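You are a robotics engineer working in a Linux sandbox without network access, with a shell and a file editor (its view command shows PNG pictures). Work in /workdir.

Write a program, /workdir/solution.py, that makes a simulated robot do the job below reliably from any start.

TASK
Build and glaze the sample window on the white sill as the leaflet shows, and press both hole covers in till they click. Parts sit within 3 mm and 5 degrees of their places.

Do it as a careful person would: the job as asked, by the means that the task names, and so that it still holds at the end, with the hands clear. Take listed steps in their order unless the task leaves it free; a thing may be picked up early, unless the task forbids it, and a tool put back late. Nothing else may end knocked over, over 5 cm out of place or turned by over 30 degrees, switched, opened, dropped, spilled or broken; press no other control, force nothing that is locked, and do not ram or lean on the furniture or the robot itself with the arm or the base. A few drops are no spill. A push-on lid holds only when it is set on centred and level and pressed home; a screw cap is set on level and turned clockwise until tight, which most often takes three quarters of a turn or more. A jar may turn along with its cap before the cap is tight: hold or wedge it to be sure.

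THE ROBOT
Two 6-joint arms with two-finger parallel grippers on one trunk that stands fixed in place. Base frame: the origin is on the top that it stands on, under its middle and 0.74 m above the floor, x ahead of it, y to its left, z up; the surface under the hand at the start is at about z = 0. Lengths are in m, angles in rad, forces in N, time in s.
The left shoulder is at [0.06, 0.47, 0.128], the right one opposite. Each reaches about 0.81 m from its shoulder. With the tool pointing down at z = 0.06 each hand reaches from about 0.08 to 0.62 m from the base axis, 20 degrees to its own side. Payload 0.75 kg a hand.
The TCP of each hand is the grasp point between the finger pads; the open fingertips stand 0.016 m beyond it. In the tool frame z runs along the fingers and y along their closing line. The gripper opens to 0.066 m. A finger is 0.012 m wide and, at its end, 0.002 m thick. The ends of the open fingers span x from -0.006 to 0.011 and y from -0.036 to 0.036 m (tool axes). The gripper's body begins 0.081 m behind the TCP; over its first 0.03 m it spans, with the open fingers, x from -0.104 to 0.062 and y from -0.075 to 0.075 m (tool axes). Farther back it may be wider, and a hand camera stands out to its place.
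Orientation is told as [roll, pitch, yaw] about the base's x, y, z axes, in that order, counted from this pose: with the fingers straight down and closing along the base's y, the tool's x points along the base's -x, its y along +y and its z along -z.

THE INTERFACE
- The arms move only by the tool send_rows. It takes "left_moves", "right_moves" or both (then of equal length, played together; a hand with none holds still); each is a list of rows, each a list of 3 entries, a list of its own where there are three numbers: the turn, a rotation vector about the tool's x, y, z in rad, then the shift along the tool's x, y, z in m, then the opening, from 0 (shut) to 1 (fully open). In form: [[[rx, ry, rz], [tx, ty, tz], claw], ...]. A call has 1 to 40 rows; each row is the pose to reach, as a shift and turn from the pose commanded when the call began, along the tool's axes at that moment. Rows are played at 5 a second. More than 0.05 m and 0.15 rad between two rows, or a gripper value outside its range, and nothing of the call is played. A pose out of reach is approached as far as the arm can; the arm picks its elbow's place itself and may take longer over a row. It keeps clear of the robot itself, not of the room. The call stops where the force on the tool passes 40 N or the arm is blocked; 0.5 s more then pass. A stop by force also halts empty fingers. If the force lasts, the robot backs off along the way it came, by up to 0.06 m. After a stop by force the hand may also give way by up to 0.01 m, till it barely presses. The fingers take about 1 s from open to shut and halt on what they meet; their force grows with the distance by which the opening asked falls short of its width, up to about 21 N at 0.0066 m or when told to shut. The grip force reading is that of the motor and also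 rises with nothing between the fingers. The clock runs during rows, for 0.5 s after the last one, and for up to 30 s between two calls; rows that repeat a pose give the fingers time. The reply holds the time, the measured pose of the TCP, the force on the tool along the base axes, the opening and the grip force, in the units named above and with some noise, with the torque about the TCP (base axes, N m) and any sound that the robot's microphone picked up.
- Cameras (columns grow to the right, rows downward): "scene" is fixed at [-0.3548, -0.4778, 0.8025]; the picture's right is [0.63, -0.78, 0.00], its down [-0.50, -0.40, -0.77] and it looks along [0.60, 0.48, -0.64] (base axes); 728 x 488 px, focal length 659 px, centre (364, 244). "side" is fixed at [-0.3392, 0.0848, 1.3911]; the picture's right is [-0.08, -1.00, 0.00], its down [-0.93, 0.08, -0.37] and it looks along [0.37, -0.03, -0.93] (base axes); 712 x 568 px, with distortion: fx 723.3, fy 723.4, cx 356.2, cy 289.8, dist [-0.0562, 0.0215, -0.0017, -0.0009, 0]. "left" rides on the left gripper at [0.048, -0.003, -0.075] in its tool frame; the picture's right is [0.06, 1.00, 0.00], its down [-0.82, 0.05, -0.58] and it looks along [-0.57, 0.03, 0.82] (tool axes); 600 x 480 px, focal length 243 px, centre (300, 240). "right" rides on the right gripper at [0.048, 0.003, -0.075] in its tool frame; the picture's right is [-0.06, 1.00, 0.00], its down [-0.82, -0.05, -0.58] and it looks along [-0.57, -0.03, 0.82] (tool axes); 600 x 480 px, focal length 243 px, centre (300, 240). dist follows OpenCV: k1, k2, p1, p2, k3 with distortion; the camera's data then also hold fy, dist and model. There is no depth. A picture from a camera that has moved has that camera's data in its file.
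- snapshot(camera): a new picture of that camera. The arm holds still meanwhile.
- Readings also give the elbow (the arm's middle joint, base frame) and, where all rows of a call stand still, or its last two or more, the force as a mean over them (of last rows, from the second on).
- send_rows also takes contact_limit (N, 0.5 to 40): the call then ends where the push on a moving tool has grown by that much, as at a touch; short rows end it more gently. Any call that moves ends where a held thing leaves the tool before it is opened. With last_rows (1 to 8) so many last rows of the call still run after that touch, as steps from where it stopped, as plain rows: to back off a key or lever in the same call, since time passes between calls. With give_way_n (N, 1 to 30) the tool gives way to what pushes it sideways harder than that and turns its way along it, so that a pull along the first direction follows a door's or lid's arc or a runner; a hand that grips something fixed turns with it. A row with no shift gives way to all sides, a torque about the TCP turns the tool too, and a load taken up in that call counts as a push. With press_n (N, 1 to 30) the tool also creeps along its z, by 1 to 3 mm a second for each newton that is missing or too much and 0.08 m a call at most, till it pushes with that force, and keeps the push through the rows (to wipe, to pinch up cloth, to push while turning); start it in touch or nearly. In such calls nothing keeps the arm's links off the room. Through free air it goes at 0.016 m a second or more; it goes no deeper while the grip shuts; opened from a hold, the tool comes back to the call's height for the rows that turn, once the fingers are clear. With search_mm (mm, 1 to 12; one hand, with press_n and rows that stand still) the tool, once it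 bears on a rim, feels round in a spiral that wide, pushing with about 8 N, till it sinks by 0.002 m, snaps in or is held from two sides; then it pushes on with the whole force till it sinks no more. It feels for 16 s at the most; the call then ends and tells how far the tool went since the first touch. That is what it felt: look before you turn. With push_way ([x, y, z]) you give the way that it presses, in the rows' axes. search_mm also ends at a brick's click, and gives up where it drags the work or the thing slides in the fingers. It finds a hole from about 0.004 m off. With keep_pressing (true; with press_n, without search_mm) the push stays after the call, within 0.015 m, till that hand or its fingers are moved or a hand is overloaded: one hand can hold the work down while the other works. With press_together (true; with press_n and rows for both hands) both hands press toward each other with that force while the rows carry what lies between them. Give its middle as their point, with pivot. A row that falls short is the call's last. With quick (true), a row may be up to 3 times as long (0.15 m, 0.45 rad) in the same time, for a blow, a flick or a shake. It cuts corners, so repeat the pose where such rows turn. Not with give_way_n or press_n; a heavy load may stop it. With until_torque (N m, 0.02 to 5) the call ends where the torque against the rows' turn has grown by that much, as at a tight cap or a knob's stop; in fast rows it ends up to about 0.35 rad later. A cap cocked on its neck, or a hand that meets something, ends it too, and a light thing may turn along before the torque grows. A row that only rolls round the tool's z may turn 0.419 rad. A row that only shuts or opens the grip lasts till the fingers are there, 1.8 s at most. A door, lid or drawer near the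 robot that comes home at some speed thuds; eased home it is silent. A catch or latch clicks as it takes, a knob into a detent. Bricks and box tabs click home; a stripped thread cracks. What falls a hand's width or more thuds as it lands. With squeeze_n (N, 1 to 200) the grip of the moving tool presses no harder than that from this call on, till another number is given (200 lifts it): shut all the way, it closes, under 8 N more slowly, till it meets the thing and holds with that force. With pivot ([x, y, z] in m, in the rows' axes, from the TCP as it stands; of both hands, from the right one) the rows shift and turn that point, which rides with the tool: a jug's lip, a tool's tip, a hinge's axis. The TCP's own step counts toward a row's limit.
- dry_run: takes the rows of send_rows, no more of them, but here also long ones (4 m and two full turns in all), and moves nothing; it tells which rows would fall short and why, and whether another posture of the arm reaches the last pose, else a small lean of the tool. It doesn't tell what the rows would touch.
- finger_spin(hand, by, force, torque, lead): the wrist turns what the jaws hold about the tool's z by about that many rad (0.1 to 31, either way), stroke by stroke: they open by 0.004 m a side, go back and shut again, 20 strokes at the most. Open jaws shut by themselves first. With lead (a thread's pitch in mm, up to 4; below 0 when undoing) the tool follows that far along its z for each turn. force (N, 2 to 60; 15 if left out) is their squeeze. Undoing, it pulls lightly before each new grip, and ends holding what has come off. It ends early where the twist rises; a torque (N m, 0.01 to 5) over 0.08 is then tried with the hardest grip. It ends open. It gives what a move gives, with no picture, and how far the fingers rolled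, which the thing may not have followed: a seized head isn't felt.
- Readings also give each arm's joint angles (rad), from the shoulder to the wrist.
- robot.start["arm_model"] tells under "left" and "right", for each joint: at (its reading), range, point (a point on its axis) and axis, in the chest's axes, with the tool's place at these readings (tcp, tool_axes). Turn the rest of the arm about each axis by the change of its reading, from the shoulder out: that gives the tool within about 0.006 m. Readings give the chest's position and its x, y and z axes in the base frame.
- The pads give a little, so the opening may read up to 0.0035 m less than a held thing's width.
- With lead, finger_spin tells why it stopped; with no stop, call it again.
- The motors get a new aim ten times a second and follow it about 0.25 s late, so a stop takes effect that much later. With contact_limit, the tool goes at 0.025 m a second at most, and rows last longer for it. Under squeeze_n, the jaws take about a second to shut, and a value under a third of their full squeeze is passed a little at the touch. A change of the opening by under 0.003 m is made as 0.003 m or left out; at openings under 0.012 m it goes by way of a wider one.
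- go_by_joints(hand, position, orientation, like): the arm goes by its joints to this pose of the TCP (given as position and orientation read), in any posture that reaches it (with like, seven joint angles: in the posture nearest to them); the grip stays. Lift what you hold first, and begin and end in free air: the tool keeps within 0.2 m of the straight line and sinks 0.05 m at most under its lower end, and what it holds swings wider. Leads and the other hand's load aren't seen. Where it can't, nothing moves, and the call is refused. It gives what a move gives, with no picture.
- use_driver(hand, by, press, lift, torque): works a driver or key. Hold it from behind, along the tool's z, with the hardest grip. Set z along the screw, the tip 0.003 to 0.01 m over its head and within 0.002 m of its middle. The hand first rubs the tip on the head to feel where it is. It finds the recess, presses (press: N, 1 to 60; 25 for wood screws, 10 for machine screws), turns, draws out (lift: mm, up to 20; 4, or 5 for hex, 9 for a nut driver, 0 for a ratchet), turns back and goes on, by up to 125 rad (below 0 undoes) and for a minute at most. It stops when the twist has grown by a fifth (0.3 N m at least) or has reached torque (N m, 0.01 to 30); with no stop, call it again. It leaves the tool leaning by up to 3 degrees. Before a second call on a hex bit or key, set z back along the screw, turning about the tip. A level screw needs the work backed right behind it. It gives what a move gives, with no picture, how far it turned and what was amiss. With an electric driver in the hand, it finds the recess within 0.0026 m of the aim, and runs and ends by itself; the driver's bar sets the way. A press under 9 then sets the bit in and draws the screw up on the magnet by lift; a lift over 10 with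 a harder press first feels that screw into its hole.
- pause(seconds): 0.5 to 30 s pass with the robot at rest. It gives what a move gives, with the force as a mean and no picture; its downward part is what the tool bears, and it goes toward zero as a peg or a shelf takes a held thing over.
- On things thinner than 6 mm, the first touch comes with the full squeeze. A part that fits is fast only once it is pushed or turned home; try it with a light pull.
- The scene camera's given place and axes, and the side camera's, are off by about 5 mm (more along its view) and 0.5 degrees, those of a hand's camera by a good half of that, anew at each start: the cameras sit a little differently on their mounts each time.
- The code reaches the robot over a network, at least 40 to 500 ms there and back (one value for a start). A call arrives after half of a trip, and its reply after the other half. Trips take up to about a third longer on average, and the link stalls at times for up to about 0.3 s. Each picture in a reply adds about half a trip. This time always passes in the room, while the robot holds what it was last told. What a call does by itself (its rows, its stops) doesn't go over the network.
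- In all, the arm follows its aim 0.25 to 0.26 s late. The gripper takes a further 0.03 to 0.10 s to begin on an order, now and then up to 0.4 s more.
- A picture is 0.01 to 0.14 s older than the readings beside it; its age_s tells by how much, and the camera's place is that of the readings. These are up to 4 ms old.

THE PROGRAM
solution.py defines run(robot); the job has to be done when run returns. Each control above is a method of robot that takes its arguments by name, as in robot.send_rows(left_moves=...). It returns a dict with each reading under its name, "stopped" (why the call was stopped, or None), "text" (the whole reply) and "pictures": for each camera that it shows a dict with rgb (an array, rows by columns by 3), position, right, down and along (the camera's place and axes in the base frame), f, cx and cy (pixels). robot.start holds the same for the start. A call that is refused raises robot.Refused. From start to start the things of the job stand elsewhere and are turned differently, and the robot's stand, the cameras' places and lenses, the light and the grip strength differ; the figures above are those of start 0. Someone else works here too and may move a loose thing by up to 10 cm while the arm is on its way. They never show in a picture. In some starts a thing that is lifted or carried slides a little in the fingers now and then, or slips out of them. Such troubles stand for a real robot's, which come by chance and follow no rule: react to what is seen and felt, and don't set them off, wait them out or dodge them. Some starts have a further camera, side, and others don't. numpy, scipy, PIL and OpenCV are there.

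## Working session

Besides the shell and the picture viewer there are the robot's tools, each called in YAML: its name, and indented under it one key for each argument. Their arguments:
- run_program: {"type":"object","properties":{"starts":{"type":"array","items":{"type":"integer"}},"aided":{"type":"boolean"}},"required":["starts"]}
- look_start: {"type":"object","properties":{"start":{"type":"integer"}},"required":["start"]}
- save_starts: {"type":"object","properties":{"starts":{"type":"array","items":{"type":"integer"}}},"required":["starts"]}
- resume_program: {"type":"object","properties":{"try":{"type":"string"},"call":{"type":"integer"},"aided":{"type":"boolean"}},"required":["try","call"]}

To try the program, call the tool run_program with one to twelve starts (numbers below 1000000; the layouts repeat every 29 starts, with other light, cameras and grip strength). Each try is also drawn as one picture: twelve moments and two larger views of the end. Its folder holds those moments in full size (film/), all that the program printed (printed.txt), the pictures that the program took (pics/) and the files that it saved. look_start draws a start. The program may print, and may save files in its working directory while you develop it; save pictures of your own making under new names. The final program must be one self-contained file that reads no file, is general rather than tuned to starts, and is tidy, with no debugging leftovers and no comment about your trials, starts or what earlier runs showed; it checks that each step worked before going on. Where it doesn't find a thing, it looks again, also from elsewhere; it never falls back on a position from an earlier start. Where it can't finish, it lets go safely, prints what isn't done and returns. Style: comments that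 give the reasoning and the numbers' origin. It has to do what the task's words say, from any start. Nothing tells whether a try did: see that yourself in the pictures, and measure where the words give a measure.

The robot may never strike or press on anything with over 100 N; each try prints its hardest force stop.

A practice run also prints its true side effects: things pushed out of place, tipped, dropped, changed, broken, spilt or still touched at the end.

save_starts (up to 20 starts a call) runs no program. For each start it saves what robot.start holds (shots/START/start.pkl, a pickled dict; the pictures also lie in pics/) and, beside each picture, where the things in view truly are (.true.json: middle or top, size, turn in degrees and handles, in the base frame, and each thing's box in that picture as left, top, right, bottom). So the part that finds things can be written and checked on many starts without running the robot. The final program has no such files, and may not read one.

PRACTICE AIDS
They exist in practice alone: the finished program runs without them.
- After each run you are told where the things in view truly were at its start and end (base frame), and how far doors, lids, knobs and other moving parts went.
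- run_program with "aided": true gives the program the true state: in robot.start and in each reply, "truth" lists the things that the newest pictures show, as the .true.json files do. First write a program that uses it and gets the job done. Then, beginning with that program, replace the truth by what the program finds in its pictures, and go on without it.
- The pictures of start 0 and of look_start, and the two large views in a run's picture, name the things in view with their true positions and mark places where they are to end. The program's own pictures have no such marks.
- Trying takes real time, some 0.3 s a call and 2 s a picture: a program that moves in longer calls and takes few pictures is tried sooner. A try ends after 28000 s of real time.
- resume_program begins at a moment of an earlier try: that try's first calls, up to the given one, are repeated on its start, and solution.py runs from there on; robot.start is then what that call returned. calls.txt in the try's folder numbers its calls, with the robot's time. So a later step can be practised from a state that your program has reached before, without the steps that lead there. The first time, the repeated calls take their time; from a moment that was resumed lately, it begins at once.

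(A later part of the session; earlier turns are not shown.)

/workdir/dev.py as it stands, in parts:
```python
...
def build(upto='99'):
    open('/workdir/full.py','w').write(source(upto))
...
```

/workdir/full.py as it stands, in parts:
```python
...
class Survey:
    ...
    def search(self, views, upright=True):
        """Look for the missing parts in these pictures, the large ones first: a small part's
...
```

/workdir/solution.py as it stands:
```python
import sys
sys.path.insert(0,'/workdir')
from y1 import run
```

```bash
cd /workdir && cat src/60_calib* src/65_find* src/70_survey*
```

```text
# ---------------------------------------------------------------------------
# Calibration: the clamped sill is the gauge for both arms
# ---------------------------------------------------------------------------

# How far the true joints may be off the read ones (rad): 2 to 6 degrees at the tool in all.
OFFSET_SIGMA = np.array([0.015, 0.012, 0.015, 0.035, 0.035, 0.05])
# What no calibration explains: the play of the joints, seen 0.12 m before the camera.
PLAY_SIGMA = np.array([0.3 * MM] * 3 + [0.002] * 3)


def flat_search(views, shape, xs, ys, yaws, spread):
    """The pose on the table that fits the colours best, and its mean score."""
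    backs = [inverse(view.pose) for view in views]

    def score(tries):
        poses = flat_pose(*tries.T)
        return sum(colour_score(view, shape, back @ poses) for view, back in zip(views, backs)) / len(views)

    tries = np.stack(grid(xs, ys, yaws), 1)
    scores = np.concatenate([score(part) for part in np.array_split(tries, len(tries) // 2000 + 1)])
    best, merit = climb(score, tries[scores.argmax()], spread, rounds=5, count=150)
    return flat_pose(*best), merit


def twist_carrier(pose):
    """Takes a twist about pose into the frame in which pose is given."""
    out = np.zeros((6, 6))
    out[:3, :3] = out[3:, 3:] = pose[:3, :3]
    out[:3, 3:] = np.cross(pose[:3, 3], pose[:3, :3].T).T
    return out


class Calibration:
    """Finds the sill's pose, each arm's joint offsets and each camera's mount together."""

    def __init__(self, arms, jig):
        self.arms, self.jig = arms, jig
        self.first_guess = jig.pose
        self.fingers = {}           # side: the mount as the fingers show it
        self.sightings = []         # arm, read joints, the sill's pose in the camera, weights

    def see_fingers(self, view):
        fit, side = fit_mount(view, MOUNTS[view.arm.side]), view.arm.side
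        if side not in self.fingers or fit.support > self.fingers[side].support + 0.02:
            self.fingers[side] = fit
            view.arm.mount = fit.pose
            view.mask_fingers()

    def see_sill(self, view, blockers=()):
        """Add a picture of the sill; tells whether it could be used."""
        arm, jig = view.arm, self.jig.pose
        known = sum(sighting[0] is arm for sighting in self.sightings)
        camera = view.pose
        if known < 3:
            # The arm may still be degrees off: bring the colours to fit first.
            keep = ~hidden(JIG.marks, apply(inverse(jig), camera[:3, 3]), JIG.solids)

            def cameras(tries):
                return (shift(*tries[:, 6:].T) @ forward(arm.shoulder, view.joints + arm.offsets + tries[:, :6])
                        @ arm.mount)

            best, _ = climb(lambda tries: colour_score(view, JIG, inverse(cameras(tries)) @ jig, keep),
                            np.zeros(9), np.r_[OFFSET_SIGMA, 0.01, 0.01, 0.002], rounds=12, count=400)
            camera = cameras(best[None])[0]
        fits = [fit_edges(JIG, jig, [(view, camera)], jig, [0.01] * 3 + [0.05] * 3, reaches, blockers)
                for reaches in ((12, 9, 7, 5, 3, 2, 2), (6, 5, 4, 3, 2, 2))]
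        fit = max(fits, key=lambda f: f.found)
        if fit.support < 0.45 or fit.found < 100:
            return False
        carrier = twist_carrier(inverse(jig) @ camera @ shift(z=0.12))
        spread = 4 * np.linalg.inv(fit.information + np.eye(6)) + carrier @ np.diag(PLAY_SIGMA ** 2) @ carrier.T
        self.sightings.append((arm, view.joints, inverse(camera) @ fit.pose,
                               np.linalg.inv(np.linalg.cholesky(spread))))
        self.solve()
        return True

    def misses(self, x):
        """The weighted misses of all sightings (a row each) and of what was known before."""
        jig = self.first_guess @ shift(*x[:3]) @ turn(2, x[3])
        before = [x[:4] / [0.02, 0.02, 0.0005, 0.05]]
        rows = []
        for arm, (offsets, twist) in zip(self.arms, x[4:].reshape(2, 2, 6)):
            fingers = self.fingers[arm.side]
            before += [offsets / OFFSET_SIGMA, twist @ np.linalg.cholesky(fingers.information)]
            own = [sighting[1:] for sighting in self.sightings if sighting[0] is arm]
            if own:
                joints, seen, weights = map(np.array, zip(*own))
                cameras = forward(arm.shoulder, joints + offsets) @ fingers.pose @ from_twist(twist)
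                rows.append(np.einsum('nij,nj->ni', weights, to_twist(inverse(jig) @ cameras @ seen)))
        return np.vstack(rows), np.concatenate(before)

    def solve(self):
        x, trust = np.zeros(28), 1.0
        for step in range(6):
            def flat(at):
                rows, before = self.misses(at)
                return np.r_[(rows * trust).ravel(), before]

            here = flat(x)
            jacobian = np.array([(flat(x + 1e-6 * e) - here) / 1e-6 for e in np.eye(len(x))]).T
            x = x - np.linalg.lstsq(jacobian, here, rcond=None)[0]
            if step:    # a sighting that is far off the rest was a false fit
                trust = 1 / np.sqrt(1 + (norm(self.misses(x)[0])[:, None] / 5) ** 4)
        self.jig.pose = self.first_guess @ shift(*x[:3]) @ turn(2, x[3])
        for arm, (offsets, twist) in zip(self.arms, x[4:].reshape(2, 2, 6)):
            arm.offsets, arm.mount = offsets, self.fingers[arm.side].pose @ from_twist(twist)


# ---------------------------------------------------------------------------
# Finding loose parts in several pictures at once
# ---------------------------------------------------------------------------

def resting(shape, axis=0, angle=0):
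    """The shape tipped by angle (degrees) and set on the table, its middle over the origin."""
    pose = turn(axis, angle * DEG) @ shift(*-shape.middle)
    outline = np.vstack(shape.bodies) if shape.bodies else shape.corners
    return shift(z=-apply(pose, outline)[:, 2].min()) @ pose


# How each part can come to rest, upright first. A cover on its side leans on its stem.
RESTS = {shape: [resting(shape)] + [resting(shape, *tip) for tip in tips] for shape, tips in {
    SPIGOT: [(0, 90), (1, 90)],
    BLOCK: [(0, 90), (1, 90), (0, 180)],
    STILE: [(0, 90), (0, -90), (1, 90), (1, -90), (0, 180)],
    MULLION: [(0, 90), (1, 90), (0, 180)],
    RAIL: [(0, 90), (0, 180)],
    COVER: [(0, 180), (0, 90), (0, 57)],
    GREEN_PANE: [], BLUE_PANE: [], RACK: [], TRAY: []}.items()}
QUARTERS = {SPIGOT: 2, BLOCK: 2, MULLION: 2, RAIL: 1, COVER: 1, RACK: 2, TRAY: 1}   # upright turns that differ
CLEAR_FIT, FAINT_FIT = 0.56, 0.42   # a true fit finds 0.55 to 0.9 of its edges, a false one about 0.35
FOOT_RADIUS = 0.115


def resting_fit(shape, pose, sights, slack, reaches, blockers):
    """Fit a part that rests on something level: it may shift by slack, and turn about the upright."""
    frame = shift(*apply(pose, shape.middle))
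    return fit_edges(shape, pose, sights, frame, [slack, slack, MM, 0.005, 0.005, 0.1], reaches, blockers)


def turned_fit(shape, pose, sights, blockers):
    """The best fit of the part's quarter turns, which its colours can't tell apart. If none is
    clear, places round about and the turns between are tried too."""
    def best(at, turns, steps):
        middle = shift(*apply(at, shape.middle))
        starts = [flat_pose(0, 0, yaw_of(at)) @ shift(*step) @ flat_pose(0, 0, -yaw_of(at))
                  @ middle @ turn(2, angle) @ inverse(middle) @ at for angle in turns for step in steps]
        return max((resting_fit(shape, start, sights, 4 * MM, (7, 5, 3, 2, 2), blockers) for start in starts),
                   key=lambda fit: fit.gain)

    quarters = np.arange(QUARTERS.get(shape, 4) if pose[2, 2] > 0.9 else 4) * np.pi / 2
    around = max(0.005, 0.12 * norm(shape.high - shape.middle)) * np.vstack([np.eye(2), -np.eye(2)])
    fit = best(pose, quarters, [(0, 0)])
    if 0.15 < fit.support < 0.65:
        fit = max(fit, best(pose, np.r_[quarters - 0.5, quarters + 0.5], [(0, 0)]), best(pose, quarters, around),
                  key=lambda f: f.gain)
    for _ in range(3 if fit.support > 0.25 else 0):
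        moved = best(fit.pose, [0], around)
        if moved.gain < fit.gain + 0.03 * fit.found:
            break
        fit = moved
    return fit


class Finder:
    """Colours tell where a part may be; its edges then tell whether it is, and how it is turned."""

    def __init__(self, room, views):
        self.room, self.views = room, views
        self.backs = [inverse(view.pose) for view in views]
        self.unexplained = [view.free.astype(np.uint8) for view in views]
        for shape, pose in room.blockers():
            self.explain(shape, pose)
        # Whatever rests on the table hides it, 8 mm up, from every side.
        xs, ys = np.arange(-0.12, 0.72, 0.005), np.arange(-0.72, 0.72, 0.005)
        cells = np.stack(grid(xs, ys, [0.008]), 1)
        table = self.score(cells[:, None], TABLE).reshape(len(xs), len(ys))
        # The outermost lines of cells that show mostly something else lie beyond the table's edges.
        lines = [table.sum(axis) >= 0 for axis in (1, 0)]
        lines = [line & (np.abs(table).sum(axis) > 3) for line, axis in zip(lines, (1, 0))]
        inside = np.outer(*[(np.cumsum(line) > 1) & (np.cumsum(line[::-1])[::-1] > 1) for line in lines])
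        self.cells = cells[(inside & (table < -0.15)).ravel(), :2]

    def explain(self, shape, pose):
        """Take a known thing's pixels out of the search."""
        for bounds in shape.bulk:
            points = apply(pose, box_skin(bounds, 0.04))
            for view, back, mask in zip(self.views, self.backs, self.unexplained):
                seen = apply(back, points)
                if seen[:, 2].max() > 0.02:
                    outline = cv2.convexHull(view.project(seen[seen[:, 2] > 0.02]).round().astype(np.int32))
                    cv2.fillConvexPoly(mask, outline, 0)
                    cv2.polylines(mask, [outline], True, 0, 3)

    def score(self, marks, colours):
        """For sets of marks (sets x marks x 3): from 1 if many pictures show them in their colours,
        over 0 if none shows them, to -1. Beyond 0.6 m a part is too few pixels to tell."""
        votes, voters = 0.0, 0.7
        for view, back, mask in zip(self.views, self.backs, self.unexplained):
            points = apply(back, marks.reshape(-1, 3)).reshape(marks.shape)
            rows, columns, seen = view.pixels(points)
            seen = seen * mask[rows, columns] * (points[..., 2] < 0.6)
            votes = votes + (seen * (view.classes[colours, rows, columns] / 127.5 - 1)).mean(-1)
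            voters = voters + seen.mean(-1)
        return votes / voters

    def candidates(self, shape, rest, count):
        """Up to count (x, y, yaw) whose colours fit, the best first and apart from one another."""
        marks = apply(rest, shape.marks)
        radius = norm(marks[:, :2]).max()
        taken = self.room.obstacles()
        cells = self.cells[cKDTree(taken[taken[:, 2] < 0.03, :2]).query(self.cells)[0] > 0.009]
        for arm in self.room.arms:
            cells = cells[norm(cells - arm.shoulder[:2]) > FOOT_RADIUS]
        if radius > 0.04:
            cells = cells[(np.round(cells / 0.005) % 2 == 0).all(1)]

        def score(tries):
            return self.score(apply(flat_pose(*tries.T), marks), shape.colours)

        yaws = np.linspace(0, np.pi, int(np.clip(radius / 0.005, 2, 30)), endpoint=False)
        tries = np.c_[np.repeat(cells, len(yaws), 0), np.tile(yaws, len(cells))]
        scores = np.concatenate([score(part) for part in np.array_split(tries, len(tries) // 1000 + 1)])
        for _ in range(4 * count):
            if count == 0 or not (scores > -0.1).any():
                return
            best = tries[scores.argmax()]
            scores[norm(tries[:, :2] - best[:2]) < np.clip(radius, 0.018, 0.04)] = -1
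            # Parts found since the first scoring may have explained this candidate away.
            best, merit = climb(score, best, [0.003, 0.003, yaws[1] / 2], rounds=4, count=60)
            if merit > 0.1:
                count -= 1
                yield best

    def sights(self, point):
        """The nearest few pictures that show point clear of known things."""
        sights = []
        for view, back, mask in zip(self.views, self.backs, self.unexplained):
            seen = apply(back, point + 0.008 * np.vstack([np.eye(3), -np.eye(3)]))
            rows, columns, shown = view.pixels(seen)
            share = (shown * (1 + mask[rows, columns])).mean() / 2
            if share > 0.45:
                sights.append((norm(seen[0]) / share, view))
        return [(view, view.pose) for _, view in sorted(sights, key=lambda sight: sight[0])[:4]]

    def find(self, things, upright=True):
        """Give these things, which look alike, their poses as far as the pictures show them.
        A clear fit of an upright part is taken at once; others only if no better one turns up."""
        shapes = list(dict.fromkeys(thing.shape for thing in things))
        kinds = [(shapes, 0)] + [([s], rest) for s in shapes for rest in range(1, len(RESTS[s])) if not upright]
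        taken, faint = [], []

        def gain(thing, fits):
            return fits[thing.shape].gain if thing.shape in fits else -1e3

        def accept(fits):
            shape = max(fits, key=lambda s: fits[s].gain)
            if len(taken) == len(things) or fits[shape].merit < FAINT_FIT:
                return
            if self.room.is_free(shape, fits[shape].pose):
                taken.append(fits)
                self.explain(shape, fits[shape].pose)
                # From one side the mullion looks like a stile, so the best share-out decides.
                order = max(itertools.permutations(things), key=lambda order: sum(map(gain, order, taken)))
                for thing, own in itertools.zip_longest(order, taken):
                    thing.pose = own[thing.shape].pose if own and thing.shape in own else None

        for alike, rest in kinds:
            for place in self.candidates(alike[0], RESTS[alike[0]][rest], 2 * len(things) + 4 * upright):
                sights = self.sights(apply(flat_pose(*place) @ RESTS[alike[0]][rest], alike[0].middle))
                fits = {shape: turned_fit(shape, flat_pose(*place) @ RESTS[shape][rest], sights, self.room.blockers())
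                        for shape in alike}
                if upright and max(fit.merit for fit in fits.values()) > CLEAR_FIT:
                    accept(fits)
                else:
                    faint.append(fits)
                if len(taken) == len(things):
                    return
        for fits in sorted(faint, key=lambda some: -max(fit.gain for fit in some.values())):
            accept(fits)

    def find_panes(self, panes, rack):
        """A pane stands in one of the rack's slots. The green one hardly shows against the table,
        so the colours only tell which slot holds the blue one."""
        slots = rack.pose @ shift(np.array([-1, 1]) * RACK_SLOT_X * MM, 0, RACK_FLOOR * MM) @ turn(2, np.pi / 2)
        blue = self.score(apply(slots, BLUE_PANE.marks), BLUE).argmax()
        for pane in panes:
            slot = slots[blue if pane.shape is BLUE_PANE else 1 - blue]
            sights = self.sights(apply(slot, [0, 0, 0.08]))
            fit = best_fit(fit_edges(pane.shape, slot @ shift(along * MM), sights, slot,
                                     [6 * MM, 2 * MM, MM, 0.02, 0.005, 0.02], (5, 4, 3, 2, 2), [(RACK, rack.pose)])
                           for along in (0, -8, 8, -16, 16))
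            if fit.merit > 0.38:
                pane.pose = fit.pose
        for pane in panes:
            if pane.pose is not None:
                self.explain(pane.shape, pane.pose)


# ---------------------------------------------------------------------------
# Finding the things
# ---------------------------------------------------------------------------

class Survey:
    """Calibrates the arms and finds everything on the table."""

    def __init__(self, room):
        self.room = room
        self.views = []
        self.jig, self.leaflet = Thing(JIG, fixed=True), Thing(LEAFLET, fixed=True)
        self.rack, self.tray = Thing(RACK, fixed=True), Thing(TRAY, fixed=True)
        self.parts = [Thing(place.shape) for place in window()]
        room.things += [self.jig, self.leaflet, self.rack, self.tray] + self.parts
        self.calibration = None

    def first_look(self):
        """The sill and the leaflet, roughly, from where the cameras are at the start."""
        room = self.room
        pictures = room.link.readings['pictures']
        hands = [View(pictures[arm.side], arm) for arm in room.arms]
        views = hands + [View(pictures[name]) for name in ('scene', 'side') if name in pictures]
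        self.jig.pose, _ = flat_search(views, JIG, np.arange(0.16, 0.46, 0.008), np.arange(-0.25, 0.25, 0.012),
                                       np.arange(-3, 4) * 0.1, [0.005, 0.008, 0.05])
        self.calibration = Calibration(room.arms, self.jig)
        for view in hands:
            self.calibration.see_fingers(view)
        self.find_leaflet(views)

    def find_leaflet(self, views):
        self.leaflet.pose, _ = flat_search(views, LEAFLET, np.arange(0.33, 0.65, 0.01), np.arange(-0.3, 0.3, 0.02),
                                           np.arange(-4, 5) * 0.08, [0.008, 0.015, 0.05])

    def refit_leaflet(self):
        """White parts in front of the leaflet make it seem nearer than it is; its outline doesn't."""
        first = self.leaflet.pose
        self.find_leaflet(self.views)
        sights = [(view, view.pose) for view in self.views]
        starts = [self.leaflet.pose, first] + [self.leaflet.pose @ shift(x) for x in np.arange(0.02, 0.11, 0.02)]
        fit = best_fit((fit_edges(LEAFLET, start, sights, start, [0.01, 0.01, MM, 0.003, 0.003, 0.05],
                                  (12, 9, 6, 4, 3, 2)) for start in starts), 0.65)
        if fit.merit > FAINT_FIT:
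            self.leaflet.pose = fit.pose

    def calibrate(self, arm):
        side = np.sign(arm.shoulder[1])
        # Along the sill toward the arm, distance, yaw and pitch: the joints' offsets can only
        # be told apart from postures that differ in all of them.
        for along, distance, yaw, pitch in ((0.10, 0.25, 0, 0), (0.14, 0.22, -90, 20), (0.02, 0.2, -75, -20),
                                            (0.12, 0.2, 20, -25), (0.17, 0.19, 90, 0), (0.08, 0.21, 150, 15)):
            target = apply(self.jig.pose, [0, side * along, SILL_TOP * MM])
            for further in (0, 0.03, 0.06):
                view = self.room.look_at(arm, target, distance + further, TRAVEL_FLOOR, yaw=side * yaw * DEG,
                                         pitch=pitch * DEG, but=[self.jig])
                if view:
                    self.views.append(view)
                    self.calibration.see_fingers(view)
                    self.calibration.see_sill(view)
                    break

    def sweep(self, arm, turned=0, distance=0.34):
        """Pictures from high up that cover the arm's half of the table from two directions."""
        side = np.sign(arm.shoulder[1])
        views = [self.room.look_at(arm, [x, side * y, 0], distance, TRAVEL_FLOOR, yaw=side * (yaw + turned) * DEG,
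                                   but=self.room.things)
                 for x, y, yaw in ((0.1, 0.1, 120), (0.05, 0.28, 0), (0.22, 0.27, 0), (0.42, 0.15, -20),
                                   (0.52, 0.38, 0), (0.32, 0.46, -30), (0.38, 0.36, -90))]
        return list(filter(None, views))

    def look_round(self, arm, point, turned):
        """Pictures of the table round point, from three sides."""
        views = [self.room.look_at(arm, [*point[:2], 0], 0.27, TRAVEL_FLOOR, yaw=(yaw + turned) * DEG,
                                   but=self.room.things) for yaw in (-120, 0, 120)]
        return list(filter(None, views))

    def missing(self, *shapes):
        return [part for part in self.parts if part.pose is None and (not shapes or part.shape in shapes)]

    def search(self, views, upright=True):
        """Look for the missing parts in these pictures, the large ones first: a small part's
        colours also fit inside a large one."""
        finder = Finder(self.room, views)
        if self.rack.pose is None:
            finder.find([self.rack])
        if self.missing(*PANES) and self.rack.pose is not None:
            finder.find_panes(self.missing(*PANES), self.rack)
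        if self.tray.pose is None:
            finder.find([self.tray])
        for shapes in ([RAIL], [STILE, MULLION], [BLOCK], [SPIGOT], [COVER]):
            if self.missing(*shapes):
                finder.find(self.missing(*shapes), upright)

    def run(self):
        self.first_look()
        for arm in self.room.arms:
            self.room.park(self.room.other(arm))
            self.calibrate(arm)
            self.views += self.sweep(arm)
        self.refit_leaflet()
        self.search(self.views)
        self.views = []

    def find_missing(self):
        """Look again for what was not found, was moved or has fallen: round where it was last
        seen, then there with the other hand, then over the whole table from new directions."""
        room, views = self.room, []
        for effort in range(4):
            if not self.missing():
                return
            spots = [part.last_seen for part in self.missing() if part.last_seen is not None]
            if effort < 2 and spots:
                arm = sorted(room.arms, key=lambda a: norm((a.shoulder - spots[0])[:2]))[effort]
                room.park(room.other(arm))
                views += self.look_round(arm, spots[0], 60 * effort)
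            elif effort >= 2:
                for arm in room.arms:
                    room.park(room.other(arm))
                    views += self.sweep(arm, turned=(90, -60)[effort - 2], distance=0.3)
            if views:
                self.search(views, upright=not spots)
        if self.missing():
            raise Hopeless(f'the {self.missing()[0].shape.name} is nowhere to be seen')
```

```bash
cd /workdir && cat dev.py y1.py spy.py rp.py sm.sh ed.py
```

```text
import glob, os, pickle, signal, time, sys, numpy as np, cv2
np.set_printoptions(precision=2,suppress=True,linewidth=200)
def source(upto='99'):
    return ''.join(open(f).read() for f in sorted(glob.glob('/workdir/src/*.py')) if os.path.basename(f)[:2]<=upto)
def load(g,upto='99'):
    for f in sorted(glob.glob('/workdir/src/*.py')):
        if os.path.basename(f)[:2]<=upto: exec(compile(open(f).read(),f,'exec'),g)
class Refused(Exception): pass
class Still:
    Refused=Refused
    def __init__(s,start): s.start=start
def draw(g,view,camera,shape,pose,im=None,sc=1,col=(255,0,255),blockers=()):
    if im is None: im=cv2.resize(view.rgb[...,::-1],None,fx=sc,fy=sc,interpolation=cv2.INTER_CUBIC)
    _,uv,_=g['edge_samples'](view,camera,shape,pose,blockers,spacing=2.5/sc); q=((uv+.5)*sc-.5).round().astype(int); im[q[:,1],q[:,0]]=col
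    return im
def build(upto='99'):
    open('/workdir/full.py','w').write(source(upto))
def pack(r):
    r=dict(r)
    if r.get('pictures'): r['pictures']={k:{**c,'rgb':cv2.imencode('.png',np.asarray(c['rgb']),[cv2.IMWRITE_PNG_COMPRESSION,1])[1]} for k,c in r['pictures'].items()}
    return r
def unpack(r):
    r=dict(r)
    if r.get('pictures'): r['pictures']={k:{**c,'rgb':cv2.imdecode(c['rgb'],1)} for k,c in r['pictures'].items()}
    return r
def alarm(*a): raise End('dev alarm')
class Logged:
    def __init__(s,robot,n=0,limit=400,seconds=900):
        s.limit=limit; s.seconds=seconds; s.t0=time.time(); signal.signal(signal.SIGALRM,alarm); signal.alarm(int(seconds+900)); s.r=robot; s.start=robot.start; s.Refused=robot.Refused; s.f=open('log.pkl','wb'); s.n=n; s.put('start',{},robot.start); s.truth=robot.start.get('truth')
    def put(s,name,k,r): pickle.dump((name,k,pack(r)),s.f); s.f.flush()
    def __getattr__(s,name):
        if name.startswith('_'): raise AttributeError(name)
        def f(**k):
            s.n+=1
            if s.n>s.limit or time.time()-s.t0>s.seconds: raise End('dev limit: %d calls, %.0f s'%(s.n,time.time()-s.t0))
            try: r=getattr(s.r,name)(**k)
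            except s.Refused as e: s.put(name,k,{'refused':str(e)}); raise
            s.put(name,k,r)
            if name=='snapshot': s.truth=r.get('truth')
            return r
        return f
def rundir(run): return glob.glob('/workdir/runs/%03d_*'%run)[0] if isinstance(run,int) else run
def readlog(run):
    out=[]; f=open(rundir(run)+'/log.pkl','rb')
    while True:
        try: out.append(pickle.load(f))
        except EOFError: return out
class End(BaseException): pass
class Replay:
    Refused=Refused
    def __init__(s,run,n=0,stop=None):
        s.L=readlog(run); s.start=unpack(s.L[0][2]); s.n=n; s.stop=stop; s.truth=s.start.get('truth')
    def __getattr__(s,name):
        if name.startswith('_'): raise AttributeError(name)
        def f(**k):
            s.n+=1
            if s.n>=len(s.L) or s.n==s.stop: raise End('end of log at %d'%s.n)
            nm,kk,r=s.L[s.n]
            if nm!=name or set(k)!=set(kk): raise End('diverged at %d: %s %s for %s %s'%(s.n,name,list(k),nm,list(kk)))
            if 'refused' in r: raise Refused(r['refused'])
            if name=='snapshot': s.truth=r.get('truth')
            return unpack(r)
        return f
def save(obj,path,mod):
    class P(pickle.Pickler):
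        def persistent_id(s,o):
            if isinstance(o,(Logged,Replay,Still)): return 'robot'
            if isinstance(o,mod.Shape): return 'shape:'+o.name
        def reducer_override(s,o):
            if isinstance(o,mod.View): [vars(o).pop(k,0) for k in('classes','tone','_classes')]
            return NotImplemented
    with open(path,'wb') as f: P(f).dump(obj)
def restore(path,robot,mod):
    shapes={v.name:v for v in vars(mod).values() if isinstance(v,mod.Shape)}
    class U(pickle.Unpickler):
        def persistent_load(s,p): return robot if p=='robot' else shapes[p[6:]]
    return U(open(path,'rb')).load()
def stub(module):
    build(); open('/workdir/solution.py','w').write("import sys\nsys.path.insert(0,'/workdir')\nfrom %s import run\n"%module)
NAMES={'frame spigot':'SPIGOT','white window stile':'STILE','white window mullion':'MULLION','blue setting block':'BLOCK','green tinted pane':'GREEN_PANE','blue tinted pane':'BLUE_PANE','white head rail':'RAIL','black hole cover':'COVER'}
def truth(mod,things):
    out=[]
    for t in things:
        if t['name'] in NAMES:
            sh=getattr(mod,NAMES[t['name']]); out.append((sh,mod.shift(*t['centre'])@mod.turn(2,t['yaw']*mod.DEG)@mod.shift(*-sh.middle)))
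    return out
import spy,dev,full,sys,os,json
FROM=json.load(open('/workdir/from.json'))
def run(robot):
    if FROM:
        robot=dev.Logged(robot,n=int(FROM[-7:-4]),limit=2500,seconds=2400); job=dev.restore(FROM,robot,full)
    else:
        robot=dev.Logged(robot,limit=1500,seconds=2400); job=full.Job(robot)
    spy.install(robot,job)
    try: job.run()
    finally: sys.stdout.flush()
# development prints and overlays, patched in from outside
import dev, full, numpy as np, cv2, time, sys
from full import *
S=np.array([1e3]*3+[1/DEG]*3); G={'pics':True,'quiet':0}
def f1(v): return '['+' '.join('%.1f'%x for x in v)+']'
def P(*a): print(*a,file=G['f'],flush=True)
def wrap(cls,name):
    old=getattr(cls,name)
    def deco(f): setattr(cls,name,lambda *a,**k:f(old,*a,**k))
    return deco
def install(robot,job):
    G['robot']=robot; G['job']=job; G['f']=open('spy.txt','w'); G['t0']=time.time()
    N=lambda:G['robot'].n
    @wrap(Arm,'glide')
    def _(old,s,goal,*a,**k):
        point=s.holding.in_hand[:3,3] if s.holding else PAD; z=apply(s.pose(),point)[2]; r=old(s,goal,*a,**k)
        P('  %d %s dz %.1f miss %s rot %s Fz %.0f %s %s'%(N(),s.side[0],(apply(goal,point)[2]-z)*1e3,f1((apply(s.pose(),point)-apply(goal,point))*1e3),f1(to_twist(s.pose()@inverse(goal))[3:]/DEG),s.reading('contact_force')[2],sound(s),r or '')); return r
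    @wrap(Arm,'follow')
    def _(old,s,path,*a,**k):
        r=old(s,path,*a,**k); P('  %d %s to %s %s %s'%(N(),s.side[0],(s.pose()[:3,3]*1e3).round(),sound(s),r or '')); return r
    @wrap(Arm,'grip')
    def _(old,s,*a,**k):
        p=apply(s.pose(),PAD); r=old(s,*a,**k); P('  %d grip %.1f -> %.1f moved %s %s'%(N(),s.opening*1e3,s.gap*1e3,f1((apply(s.pose(),PAD)-p)*1e3),sound(s))); return r
    @wrap(Arm,'look')
    def _(old,s):
        v=old(s); v.n=N(); return v
    @wrap(full,'fit_edges')
    def _(old,shape,pose,sights,frame,*a,**k):
        r=old(shape,pose,sights,frame,*a,**k)
        if not G['quiet']:
            d=G.setdefault('fits',{}); key=shape.name+(str(sights[0][0].n) if shape.name=='window' else '')
            if key not in d or r.merit>d[key][0].merit: d[key]=(r,shape,pose,sights,frame,a[2] if len(a)>2 else ())
        return r
    def flush(tag,extra=''):
        ims={}; out=[]
        for r,shape,pose,sights,frame,bl in G.pop('fits',{}).values():
            out.append('%s %.2f/%.0f %s'%(shape.name[:6],r.support,r.found,f1((to_twist(inverse(frame)@r.pose@inverse(pose)@frame)*S)[:3 if shape.name=='window' else 6])))
            for v,c in sights:
                if hasattr(v,'n') and G['pics']: ims[v.n]=dev.draw(vars(full),v,c,shape,r.pose,ims.get(v.n),sc=2,blockers=bl,col=(0,255,255) if shape.name=='window' else (255,0,255))
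        for n,im in ims.items(): cv2.imwrite('o%03d.jpg'%n,im,[1,80])
        P('  %d %s'%(N(),tag),' '.join(out),extra)
    for name in('see_loose','check_seated'):
        @wrap(Hands,name)
        def _(old,s,*a,name=name,**k):
            G.pop('fits',0)
            try: return old(s,*a,**k)
            finally: flush(name[-6:])
    @wrap(Hands,'see_held')
    def _(old,s,arm,near=None,*a,**k):
        G.pop('fits',0); x=''; before=arm.holding.in_hand
        try:
            r=old(s,arm,near,*a,**k); x='slid %s'%f1((to_twist(shift(*-PAD)@arm.holding.in_hand@inverse(before)@shift(*PAD))*S)[[0,2,4]])
            if near is not None and G.get('seat') is not None: x+=' AT '+f1(offset(r@arm.pose()@arm.holding.in_hand,G['seat'])*S)+true_at(arm.holding)
            return r
        finally: flush('held',x)
    @wrap(Hands,'seat')
    def _(old,s,arm,seat,place): G['seat']=seat; return old(s,arm,seat,place)
    for cls,name in((Survey,'search'),(Survey,'refit_leaflet'),(Calibration,'see_sill')):
        @wrap(cls,name)
        def _(old,s,*a,name=name,**k):
            G['quiet']+=1; was=[t for t in job.room.things if t.pose is None]; t0=time.time()
            try: r=old(s,*a,**k)
            finally: G['quiet']-=1
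            if name=='search': P(N(),'search %d views %.0fs:'%(len(a[0]),time.time()-t0),'; '.join('%s %s'%(t.shape.name[:7],'MISSING' if t.pose is None else '%s up%.1f'%((t.middle()*1e3).round().astype(int),t.pose[2,2])) for t in was))
            if name=='see_sill' and not r: P(N(),'sill not seen')
            return r
    @wrap(Job,'plan')
    def _(old,s,place):
        t0=time.time(); c=old(s,place); tl=lambda p:np.sign(c.grasp[2,0])*np.arccos(-(p@c.grasp)[2,2].clip(-1,1))/DEG
        P(N(),'PLAN',place.name,c.arm.side,'from',(c.thing.middle()*1e3).round(),'tilt %.0f/%.0f w %.0f pad %s cost %.1f'%(tl(c.start),tl(c.pose),c.width*1e3,f1(apply(c.grasp,PAD)*1e3),c.cost),'direct' if c.place else (c.pose[:2,3]*1e3).round(),'(%.0fs, t=%.0f)'%(time.time()-t0,time.time()-G['t0'])); return c
    @wrap(Job,'step')
    def _(old,s,place):
        if G.get('save',1): dev.save(s,'s%03d.pkl'%N(),full)
        try: return old(s,place)
        except Trouble as e: P(N(),'TROUBLE',e); tell(place.shape,True); raise
        finally:
            if place.thing: tell(place.shape,False,place)
def sound(arm):
    r=arm.link.readings; return 'heard=%s'%r['heard'] if r.get('heard') else ''
def tell(shape,all_,place=None):
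    for t in G['robot'].truth or []:
        if getattr(full,dev.NAMES.get(t['name'],'STAND')) is shape and (all_ or norm(t['centre']-place.thing.middle())<.02):
            P('  truth',t['centre'],'yaw',t['yaw'],'tilt',t['tilt'],t['foot_top_z'])

def true_at(thing):
    T=G['robot'].truth
    if not T: return ''
    job=G['job']; seat=apply(G['seat'],thing.shape.middle); c=[t for t in T if getattr(full,dev.NAMES.get(t['name'],'STAND')) is thing.shape]
    for t in T:
        if t['name']=='frame spigot' and abs(t['centre'][2]-.043)<.0011:
            for pl in job.places[:3]:
                d=t['centre']-apply(job.survey.jig.pose@pl.pose,SPIGOT.middle)
                if norm(d)<.015: G.setdefault('bias',{})[pl.name]=d*[1,1,0]
    if not c: return ''
    now=apply(job.room.arms[job.room.arms[1].holding is thing].pose()@thing.in_hand,thing.shape.middle); t=min(c,key=lambda t:norm(t['centre']-now))
    b=np.mean(list(G['bias'].values()),0) if G.get('bias') else 0
    return ' TRUE %s t%d'%(((t['centre']-seat-b)*1e3).round().astype(int),t['tilt'])
# replay a run from a saved state, and keep the routing problems that found no way
import sys,os,glob,pickle,dev,numpy as np
dev.build()
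import full
from full import *
def go(run,n,stop=None):
    d='/workdir/runs/'+run
    robot=dev.Replay(d,n=n,stop=stop); job=dev.restore(d+'/s%03d.pkl'%n,robot,full) if n else Job(robot)
    return robot,job
def states(run): return sorted(int(f[-7:-4]) for f in glob.glob('/workdir/runs/'+run+'/s[0-9][0-9][0-9].pkl'))
if __name__=='__main__':
    os.makedirs('/tmp/rt',exist_ok=True)
    old=Room.travel
    def travel(s,arm,goal):
        if s.route(arm,goal) is None:
            dev.save((s,arm,goal),'/tmp/rt/%s_%d.pkl'%(run,robot.n),full); print('saved',run,robot.n); raise dev.End('')
        return old(s,arm,goal)
    Room.travel=travel
    for a in sys.argv[1:]:
        run,at=a.split(':'); n=max(s for s in states(run) if s<=int(at))
        robot,job=go(run,n)
        try: job.run()
        except dev.End as e: print(e)
#!/bin/bash
# summary of runs: troubles and the end
for d in /workdir/runs/$(printf %03d $1)_start*; do echo "== $(basename $d) $(grep -c PLAN $d/spy.txt) plans, $(grep PLAN $d/spy.txt | tail -1 | grep -o 't=[0-9]*')"; grep -E "TROUBLE|MISSING|stopped|thud|not seen|out of reach" $d/spy.txt | cut -c1-${2:-200} | head -${3:-8}; done
def sub(f,a,b,n=1):
    p='/workdir/src/'+f+'.py'; s=open(p).read(); assert s.count(a)>=1,(f,a); open(p,'w').write(s.replace(a,b) if n==0 else s.replace(a,b,n))
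def between(f,a,b,new):
    p='/workdir/src/'+f+'.py'; s=open(p).read(); i=s.index(a); j=s.index(b,i) if b else len(s); open(p,'w').write(s[:i]+new+s[j:])
```

```bash
cd /workdir && python -c "import dev; dev.build()" && cp full.py solution.py
```

```text
(no output)
```

run_program:
  starts: [3]

```text
start 3: the program ran to its end; ended at 761 s after 506 calls; force stops 0; side effects: none; picture: runs/027_start3/film.png
truly, at the start (base frame, m): frame spigot middle [0.241, -0.238, 0.023], turned 121.0 degrees; white window stile middle [0.344, -0.331, 0.052], turned 7.0 degrees; frame spigot middle [0.347, -0.179, 0.023], turned -140.0 degrees; white window mullion middle [0.259, -0.451, 0.052], turned 91.0 degrees; frame spigot middle [0.025, -0.227, 0.023], turned -122.0 degrees; white window stile middle [-0.008, -0.338, 0.052], turned -160.0 degrees; blue setting block middle [0.478, 0.491, 0.009], turned -5.0 degrees; blue setting block middle [0.151, 0.313, 0.009], turned 163.0 degrees; blue setting block middle [0.394, 0.183, 0.009], turned -70.0 degrees; blue setting block middle [0.402, 0.077, 0.009], turned -93.0 degrees; green tinted pane middle [0.321, 0.415, 0.055], turned -90.0 degrees; blue tinted pane middle [0.381, 0.415, 0.055], turned -90.0 degrees; white head rail middle [0.178, 0.058, 0.019], turned 100.0 degrees; black hole cover middle [0.308, -0.236, 0.008], turned -147.0 degrees; black hole cover middle [0.246, -0.309, 0.008], turned 71.0 degrees; leaflet middle [0.543, 0.062, 0.133], turned -89.0 degrees
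truly, at the end (base frame, m): frame spigot middle [0.291, -0.108, 0.043], turned -90.0 degrees; white window stile middle [0.292, 0.243, 0.092], turned -90.0 degrees; frame spigot middle [0.291, 0.248, 0.043], turned 90.0 degrees; white window mullion middle [0.292, 0.07, 0.092], turned -90.0 degrees; frame spigot middle [0.291, 0.07, 0.043], turned 90.0 degrees; white window stile middle [0.292, -0.103, 0.092], turned 90.0 degrees; blue setting block middle [0.291, 0.196, 0.044], turned -90.0 degrees; blue setting block middle [0.292, 0.122, 0.044], turned 90.0 degrees; blue setting block middle [0.291, 0.018, 0.044], turned -90.0 degrees; blue setting block middle [0.291, -0.057, 0.044], turned -90.0 degrees; green tinted pane middle [0.292, 0.158, 0.092], turned -90.0 degrees; blue tinted pane middle [0.292, -0.019, 0.092], turned 90.0 degrees; white head rail middle [0.292, 0.07, 0.148], turned -90.0 degrees; black hole cover middle [0.292, 0.248, 0.167], turned -103.0 degrees; black hole cover middle [0.292, -0.108, 0.167], turned 175.0 degrees
The window is built and both covers have clicked.
```

```bash
cd /workdir && ls runs | tail -40 | tr '\n' ' '; for d in runs/026_*; do echo $d $(grep -c held $d/spy.txt); done; grep -h "held" runs/026_*/spy.txt | python -c "
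import sys,re
n=0
for l in sys.stdin:
    m=re.search(r'slid \[(.*?)\]',l)
    if m:
        v=list(map(float,m.group(1).split())); n+=1
        if max(abs(v[0]),abs(v[1]))>2 or abs(v[2])>3: print(re.sub(r'window \S+ \[.*?\] ','',l).strip()[:190])
print(n)"
```

```text
007_start0 008_start0 008_start1 008_start12 008_start20 008_start27 008_start9 009_start0 010_start0 011_start0 012_start0 013_start0 014_start0 015_start0 016_start0 017_start0 018_start0 019_start0 019_start9 020_start0 021_start0 022_start0 023_start0 023_start9 024_start1 024_start2 024_start3 024_start4 024_start5 024_start6 025_start5 026_start1 026_start11 026_start12 026_start3 026_start4 026_start6 026_start7 026_start9 027_start3 runs/026_start1 58
runs/026_start11 76
runs/026_start12 40
runs/026_start3 65
runs/026_start4 65
runs/026_start6 70
runs/026_start7 10
runs/026_start9 118
276 held stile 0.87/206 [0.6 0.1 4.0 -0.1 2.7 -0.1] slid [-1.0 3.9 -3.3] AT [-2.3 2.8 54.3 2.6 -0.5 0.1] TRUE [-2  1 54] t3
326 held mullio 0.77/227 [0.3 -0.0 -0.8 -0.0 -0.2 -0.1] slid [0.8 4.1 -0.2] AT [-0.3 -1.6 52.8 -0.3 -0.3 -0.1] TRUE [ 0 -2 53] t0
352 held green  0.87/303 [2.8 0.1 -0.6 -0.6 -0.5 -0.1] slid [2.8 -0.6 -0.5] AT [2.2 3.3 134.5 -0.0 -0.6 0.2] TRUE [  1   3 135] t1
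387 held blue p 0.88/237 [0.5 -0.1 5.5 0.1 -0.4 -0.2] slid [3.2 4.5 -0.4] AT [2.5 1.6 105.1 -0.7 -0.5 0.5] TRUE [  3   2 103] t1
417 held head r 0.87/632 [-2.2 -0.0 0.8 -0.0 0.1 -0.2] slid [-2.3 0.5 0.1] AT [-3.0 1.6 49.3 -0.5 -0.0 -0.4] TRUE [-3  2 49] t1
77 held spigot 0.64/52 [-1.5 -0.1 1.7 0.0 -4.5 0.0] slid [-6.8 14.3 8.5] AT [1.4 7.9 22.8 9.7 -0.5 0.0] TRUE [ 3  3 32] t7
80 held spigot 0.59/45 [0.4 0.2 4.2 -0.1 -1.1 -0.0] slid [0.9 -2.7 -14.1]
452 held blue p 0.79/324 [-0.0 -0.1 -4.5 -0.2 5.3 -0.1] slid [0.3 0.6 5.3] AT [-0.7 -3.5 94.9 -5.5 -0.1 -0.2] TRUE [ 0  0 94] t5
455 held blue p 0.78/316 [-1.6 -0.1 -4.4 -0.3 4.6 0.1] slid [-1.0 -1.0 3.2] AT [-1.3 -1.3 98.4 -2.3 -0.7 -0.1] TRUE [-1  0 96] t4
94 held spigot 0.60/59 [0.2 0.0 -1.9 -0.1 5.0 0.1] slid [2.9 4.2 -8.0] AT [1.3 6.5 33.0 9.0 -0.5 -0.1] TRUE [ 2  1 38] t1
96 held spigot 0.60/59 [-0.4 0.1 -0.2 -0.0 -3.6 0.0] slid [-0.4 -0.1 -3.6]
316 held settin 0.84/62 [-1.0 -0.1 -3.5 -0.1 5.7 0.1] slid [1.5 3.2 27.7] AT [5.6 0.7 12.8 0.6 -27.5 -0.1] TRUE [-1  1 18] t0
113 held spigot 0.80/69 [-0.5 0.0 -1.5 -0.0 0.3 -0.0] slid [-0.5 3.5 0.3] AT [1.9 0.4 51.8 0.4 -0.1 0.2] TRUE [ 0 -1 50] t0
293 held stile 0.74/206 [0.1 0.3 1.8 0.2 1.8 -0.3] slid [-0.4 1.8 -4.2] AT [4.8 -1.6 62.0 1.0 -4.1 0.7] TRUE [ 0 -2 62] t4
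346 held green  0.73/358 [0.2 -0.0 -1.5 0.5 -0.2 0.1] slid [0.3 2.1 0.5] AT [0.7 2.4 132.5 -0.4 -1.4 0.8] TRUE [  2   3 130] t1
353 held green  0.78/370 [0.3 -0.3 1.1 0.1 0.2 -0.1] slid [0.4 -3.9 0.2] AT [-0.8 -0.8 101.1 -0.6 0.4 -0.0] TRUE [ 1  0 95] t1
356 held green  0.71/320 [0.1 -0.1 -1.0 0.3 -1.2 -0.1] slid [0.0 2.3 -0.5] AT [0.0 1.2 89.3 0.4 -0.0 0.1] TRUE [ 2  1 86] t0
359 held green  0.75/265 [2.8 -0.1 -4.5 0.1 -0.7 -0.1] slid [2.7 0.5 -0.7] AT [0.2 -2.3 14.3 0.1 0.3 0.0] TRUE [ 1  0 13] t1
365 held green  0.77/241 [0.6 -0.2 -5.1 -0.3 -3.6 0.2] slid [0.3 -0.1 -3.6] AT [0.4 0.3 2.3 2.8 -0.4 -0.1] TRUE [1 1 0] t0
397 held blue p 0.80/264 [0.2 -0.3 1.5 0.0 -0.2 -0.1] slid [1.2 -3.3 -0.2] AT [0.7 0.8 3.4 0.1 0.2 0.3] TRUE [0 0 0] t0
453 held head r 0.82/590 [-3.0 -0.2 0.5 1.2 0.1 0.2] slid [-3.0 0.1 0.1] AT [-0.9 1.8 40.8 0.4 -0.8 -0.4] TRUE [-1  0 41] t0
479 held head r 0.67/420 [-1.8 0.1 -3.1 -1.2 0.4 0.4] slid [-2.4 1.0 0.4] AT [-1.0 -4.0 47.5 0.9 -1.1 -0.1] TRUE [-2 -4 48] t1
73 held spigot 0.81/60 [-0.2 0.1 -0.0 0.1 4.2 -0.0] slid [-0.2 -0.0 -8.8] AT [-2.0 -0.2 18.0 -0.3 8.4 0.3] TRUE [ 7 -2 18] t9
353 held settin 0.62/59 [0.1 -0.0 2.4 0.0 3.1 -0.1] slid [-0.8 -2.5 3.1] AT [0.8 -0.9 4.1 -0.5 2.7 0.3] TRUE [1 0 3] t10
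355 held settin 0.90/97 [-0.3 0.1 2.4 0.1 3.3 -0.1] slid [0.5 2.4 -18.7] AT [4.3 0.1 2.7 -0.4 -18.9 0.1] TRUE [ 1 -1  3] t17
485 held green  0.85/357 [-0.9 0.3 2.6 -0.2 -0.1 -0.1] slid [-0.9 2.6 -0.1] AT [0.6 3.9 131.1 0.3 0.1 0.1] TRUE [  0   3 127] t1
492 held green  0.77/324 [-0.4 -0.0 2.6 0.1 -0.3 -0.0] slid [-0.4 -2.4 -0.3] AT [1.5 -1.4 97.2 -0.1 -0.7 -0.2] TRUE [ 1 -1 93] t1
504 held green  0.72/303 [-0.9 0.4 7.2 -1.0 0.7 -0.1] slid [-1.1 2.2 0.7] AT [1.0 -2.6 121.9 0.3 -0.5 -0.4] TRUE [  2   0 118] t1
511 held green  0.80/325 [0.4 -0.0 -6.4 -0.1 -6.8 -0.3] slid [-0.9 3.5 -6.8] AT [1.3 6.6 93.6 6.4 -1.0 0.2] TRUE [ 1  1 93] t7
514 held green  0.82/333 [-0.5 0.0 -1.0 -0.1 -5.1 -0.1] slid [-0.3 -1.0 -5.1] AT [0.5 5.3 95.5 5.1 -0.5 -0.2] TRUE [ 1  2 95] t5
524 held green  0.80/324 [0.5 -0.3 0.6 0.3 -3.1 -0.2] slid [0.4 0.7 -3.1] AT [-0.3 2.9 98.5 2.5 -0.5 0.5] TRUE [-1  1 99] t2
527 held green  0.82/326 [-0.0 0.2 -1.3 -0.1 -4.3 -0.1] slid [0.3 -1.2 -4.3] AT [-0.9 3.5 97.2 3.8 0.2 0.0] TRUE [ 0  1 96] t4
540 held green  0.81/331 [0.1 -0.2 -0.2 0.1 3.2 -0.1] slid [0.2 -0.2 3.2] AT [1.3 -6.6 95.7 -4.0 0.3 0.7] TRUE [ 1 -3 95] t5
550 held green  0.84/339 [0.5 0.2 -0.4 0.1 -3.3 0.0] slid [0.6 -0.3 -3.3] AT [-1.7 4.6 98.2 3.0 0.6 0.1] TRUE [-1  3 97] t3
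553 held green  0.84/326 [0.1 0.2 -0.1 -0.3 -4.0 -0.0] slid [0.2 -0.1 -4.0] AT [-1.6 5.2 97.5 3.3 -0.3 -0.1] TRUE [-2  3 97] t3
566 held green  0.82/335 [0.2 -0.1 -0.4 -0.2 4.2 -0.1] slid [0.3 -0.3 4.2] AT [-0.8 -9.2 94.4 -5.0 -0.0 0.5] TRUE [-1 -4 94] t6
593 held green  0.87/368 [-3.0 -0.5 0.5 0.5 0.0 -0.1] slid [-3.0 0.5 0.0] AT [2.0 -2.4 130.1 0.3 0.3 0.1] TRUE [  3  -2 128] t0
626 held blue p 0.88/312 [-2.5 0.0 3.1 0.3 0.5 0.1] slid [-1.7 3.7 0.5] AT [4.7 1.4 125.7 1.2 -0.1 0.5] TRUE [  4   1 125] t1
645 held blue p 0.81/310 [0.7 0.1 -5.4 0.1 1.1 0.1] slid [2.3 4.1 1.1] AT [-0.1 0.0 133.5 -1.5 -0.8 0.6] TRUE [ -1   2 134] t2
655 held blue p 0.73/242 [0.3 -0.6 -2.1 1.1 -0.2 -0.0] slid [-0.3 -2.1 -0.2] AT [-1.5 -0.1 17.2 -0.4 0.6 -0.2] TRUE [-1  1 14] t0
680 held head r 0.72/505 [-2.3 -0.0 1.0 -0.8 -0.1 0.3] slid [-2.3 1.0 -0.1] AT [-3.5 -2.8 48.7 -0.4 -0.5 -0.5] TRUE [-4 -2 49] t0
687 held head r 0.72/431 [-2.1 -0.1 4.9 -0.7 -0.0 0.3] slid [-2.1 -0.1 -0.0] AT [0.6 -2.1 8.7 -0.2 -0.3 0.1] TRUE [0 0 9] t1
690 held head r 0.74/411 [-2.8 -0.1 -0.2 -0.8 0.8 0.3] slid [-2.8 -0.2 0.8] AT [0.4 -3.4 -0.4 0.2 -0.3 0.0] TRUE [0 1 0] t0
500
```

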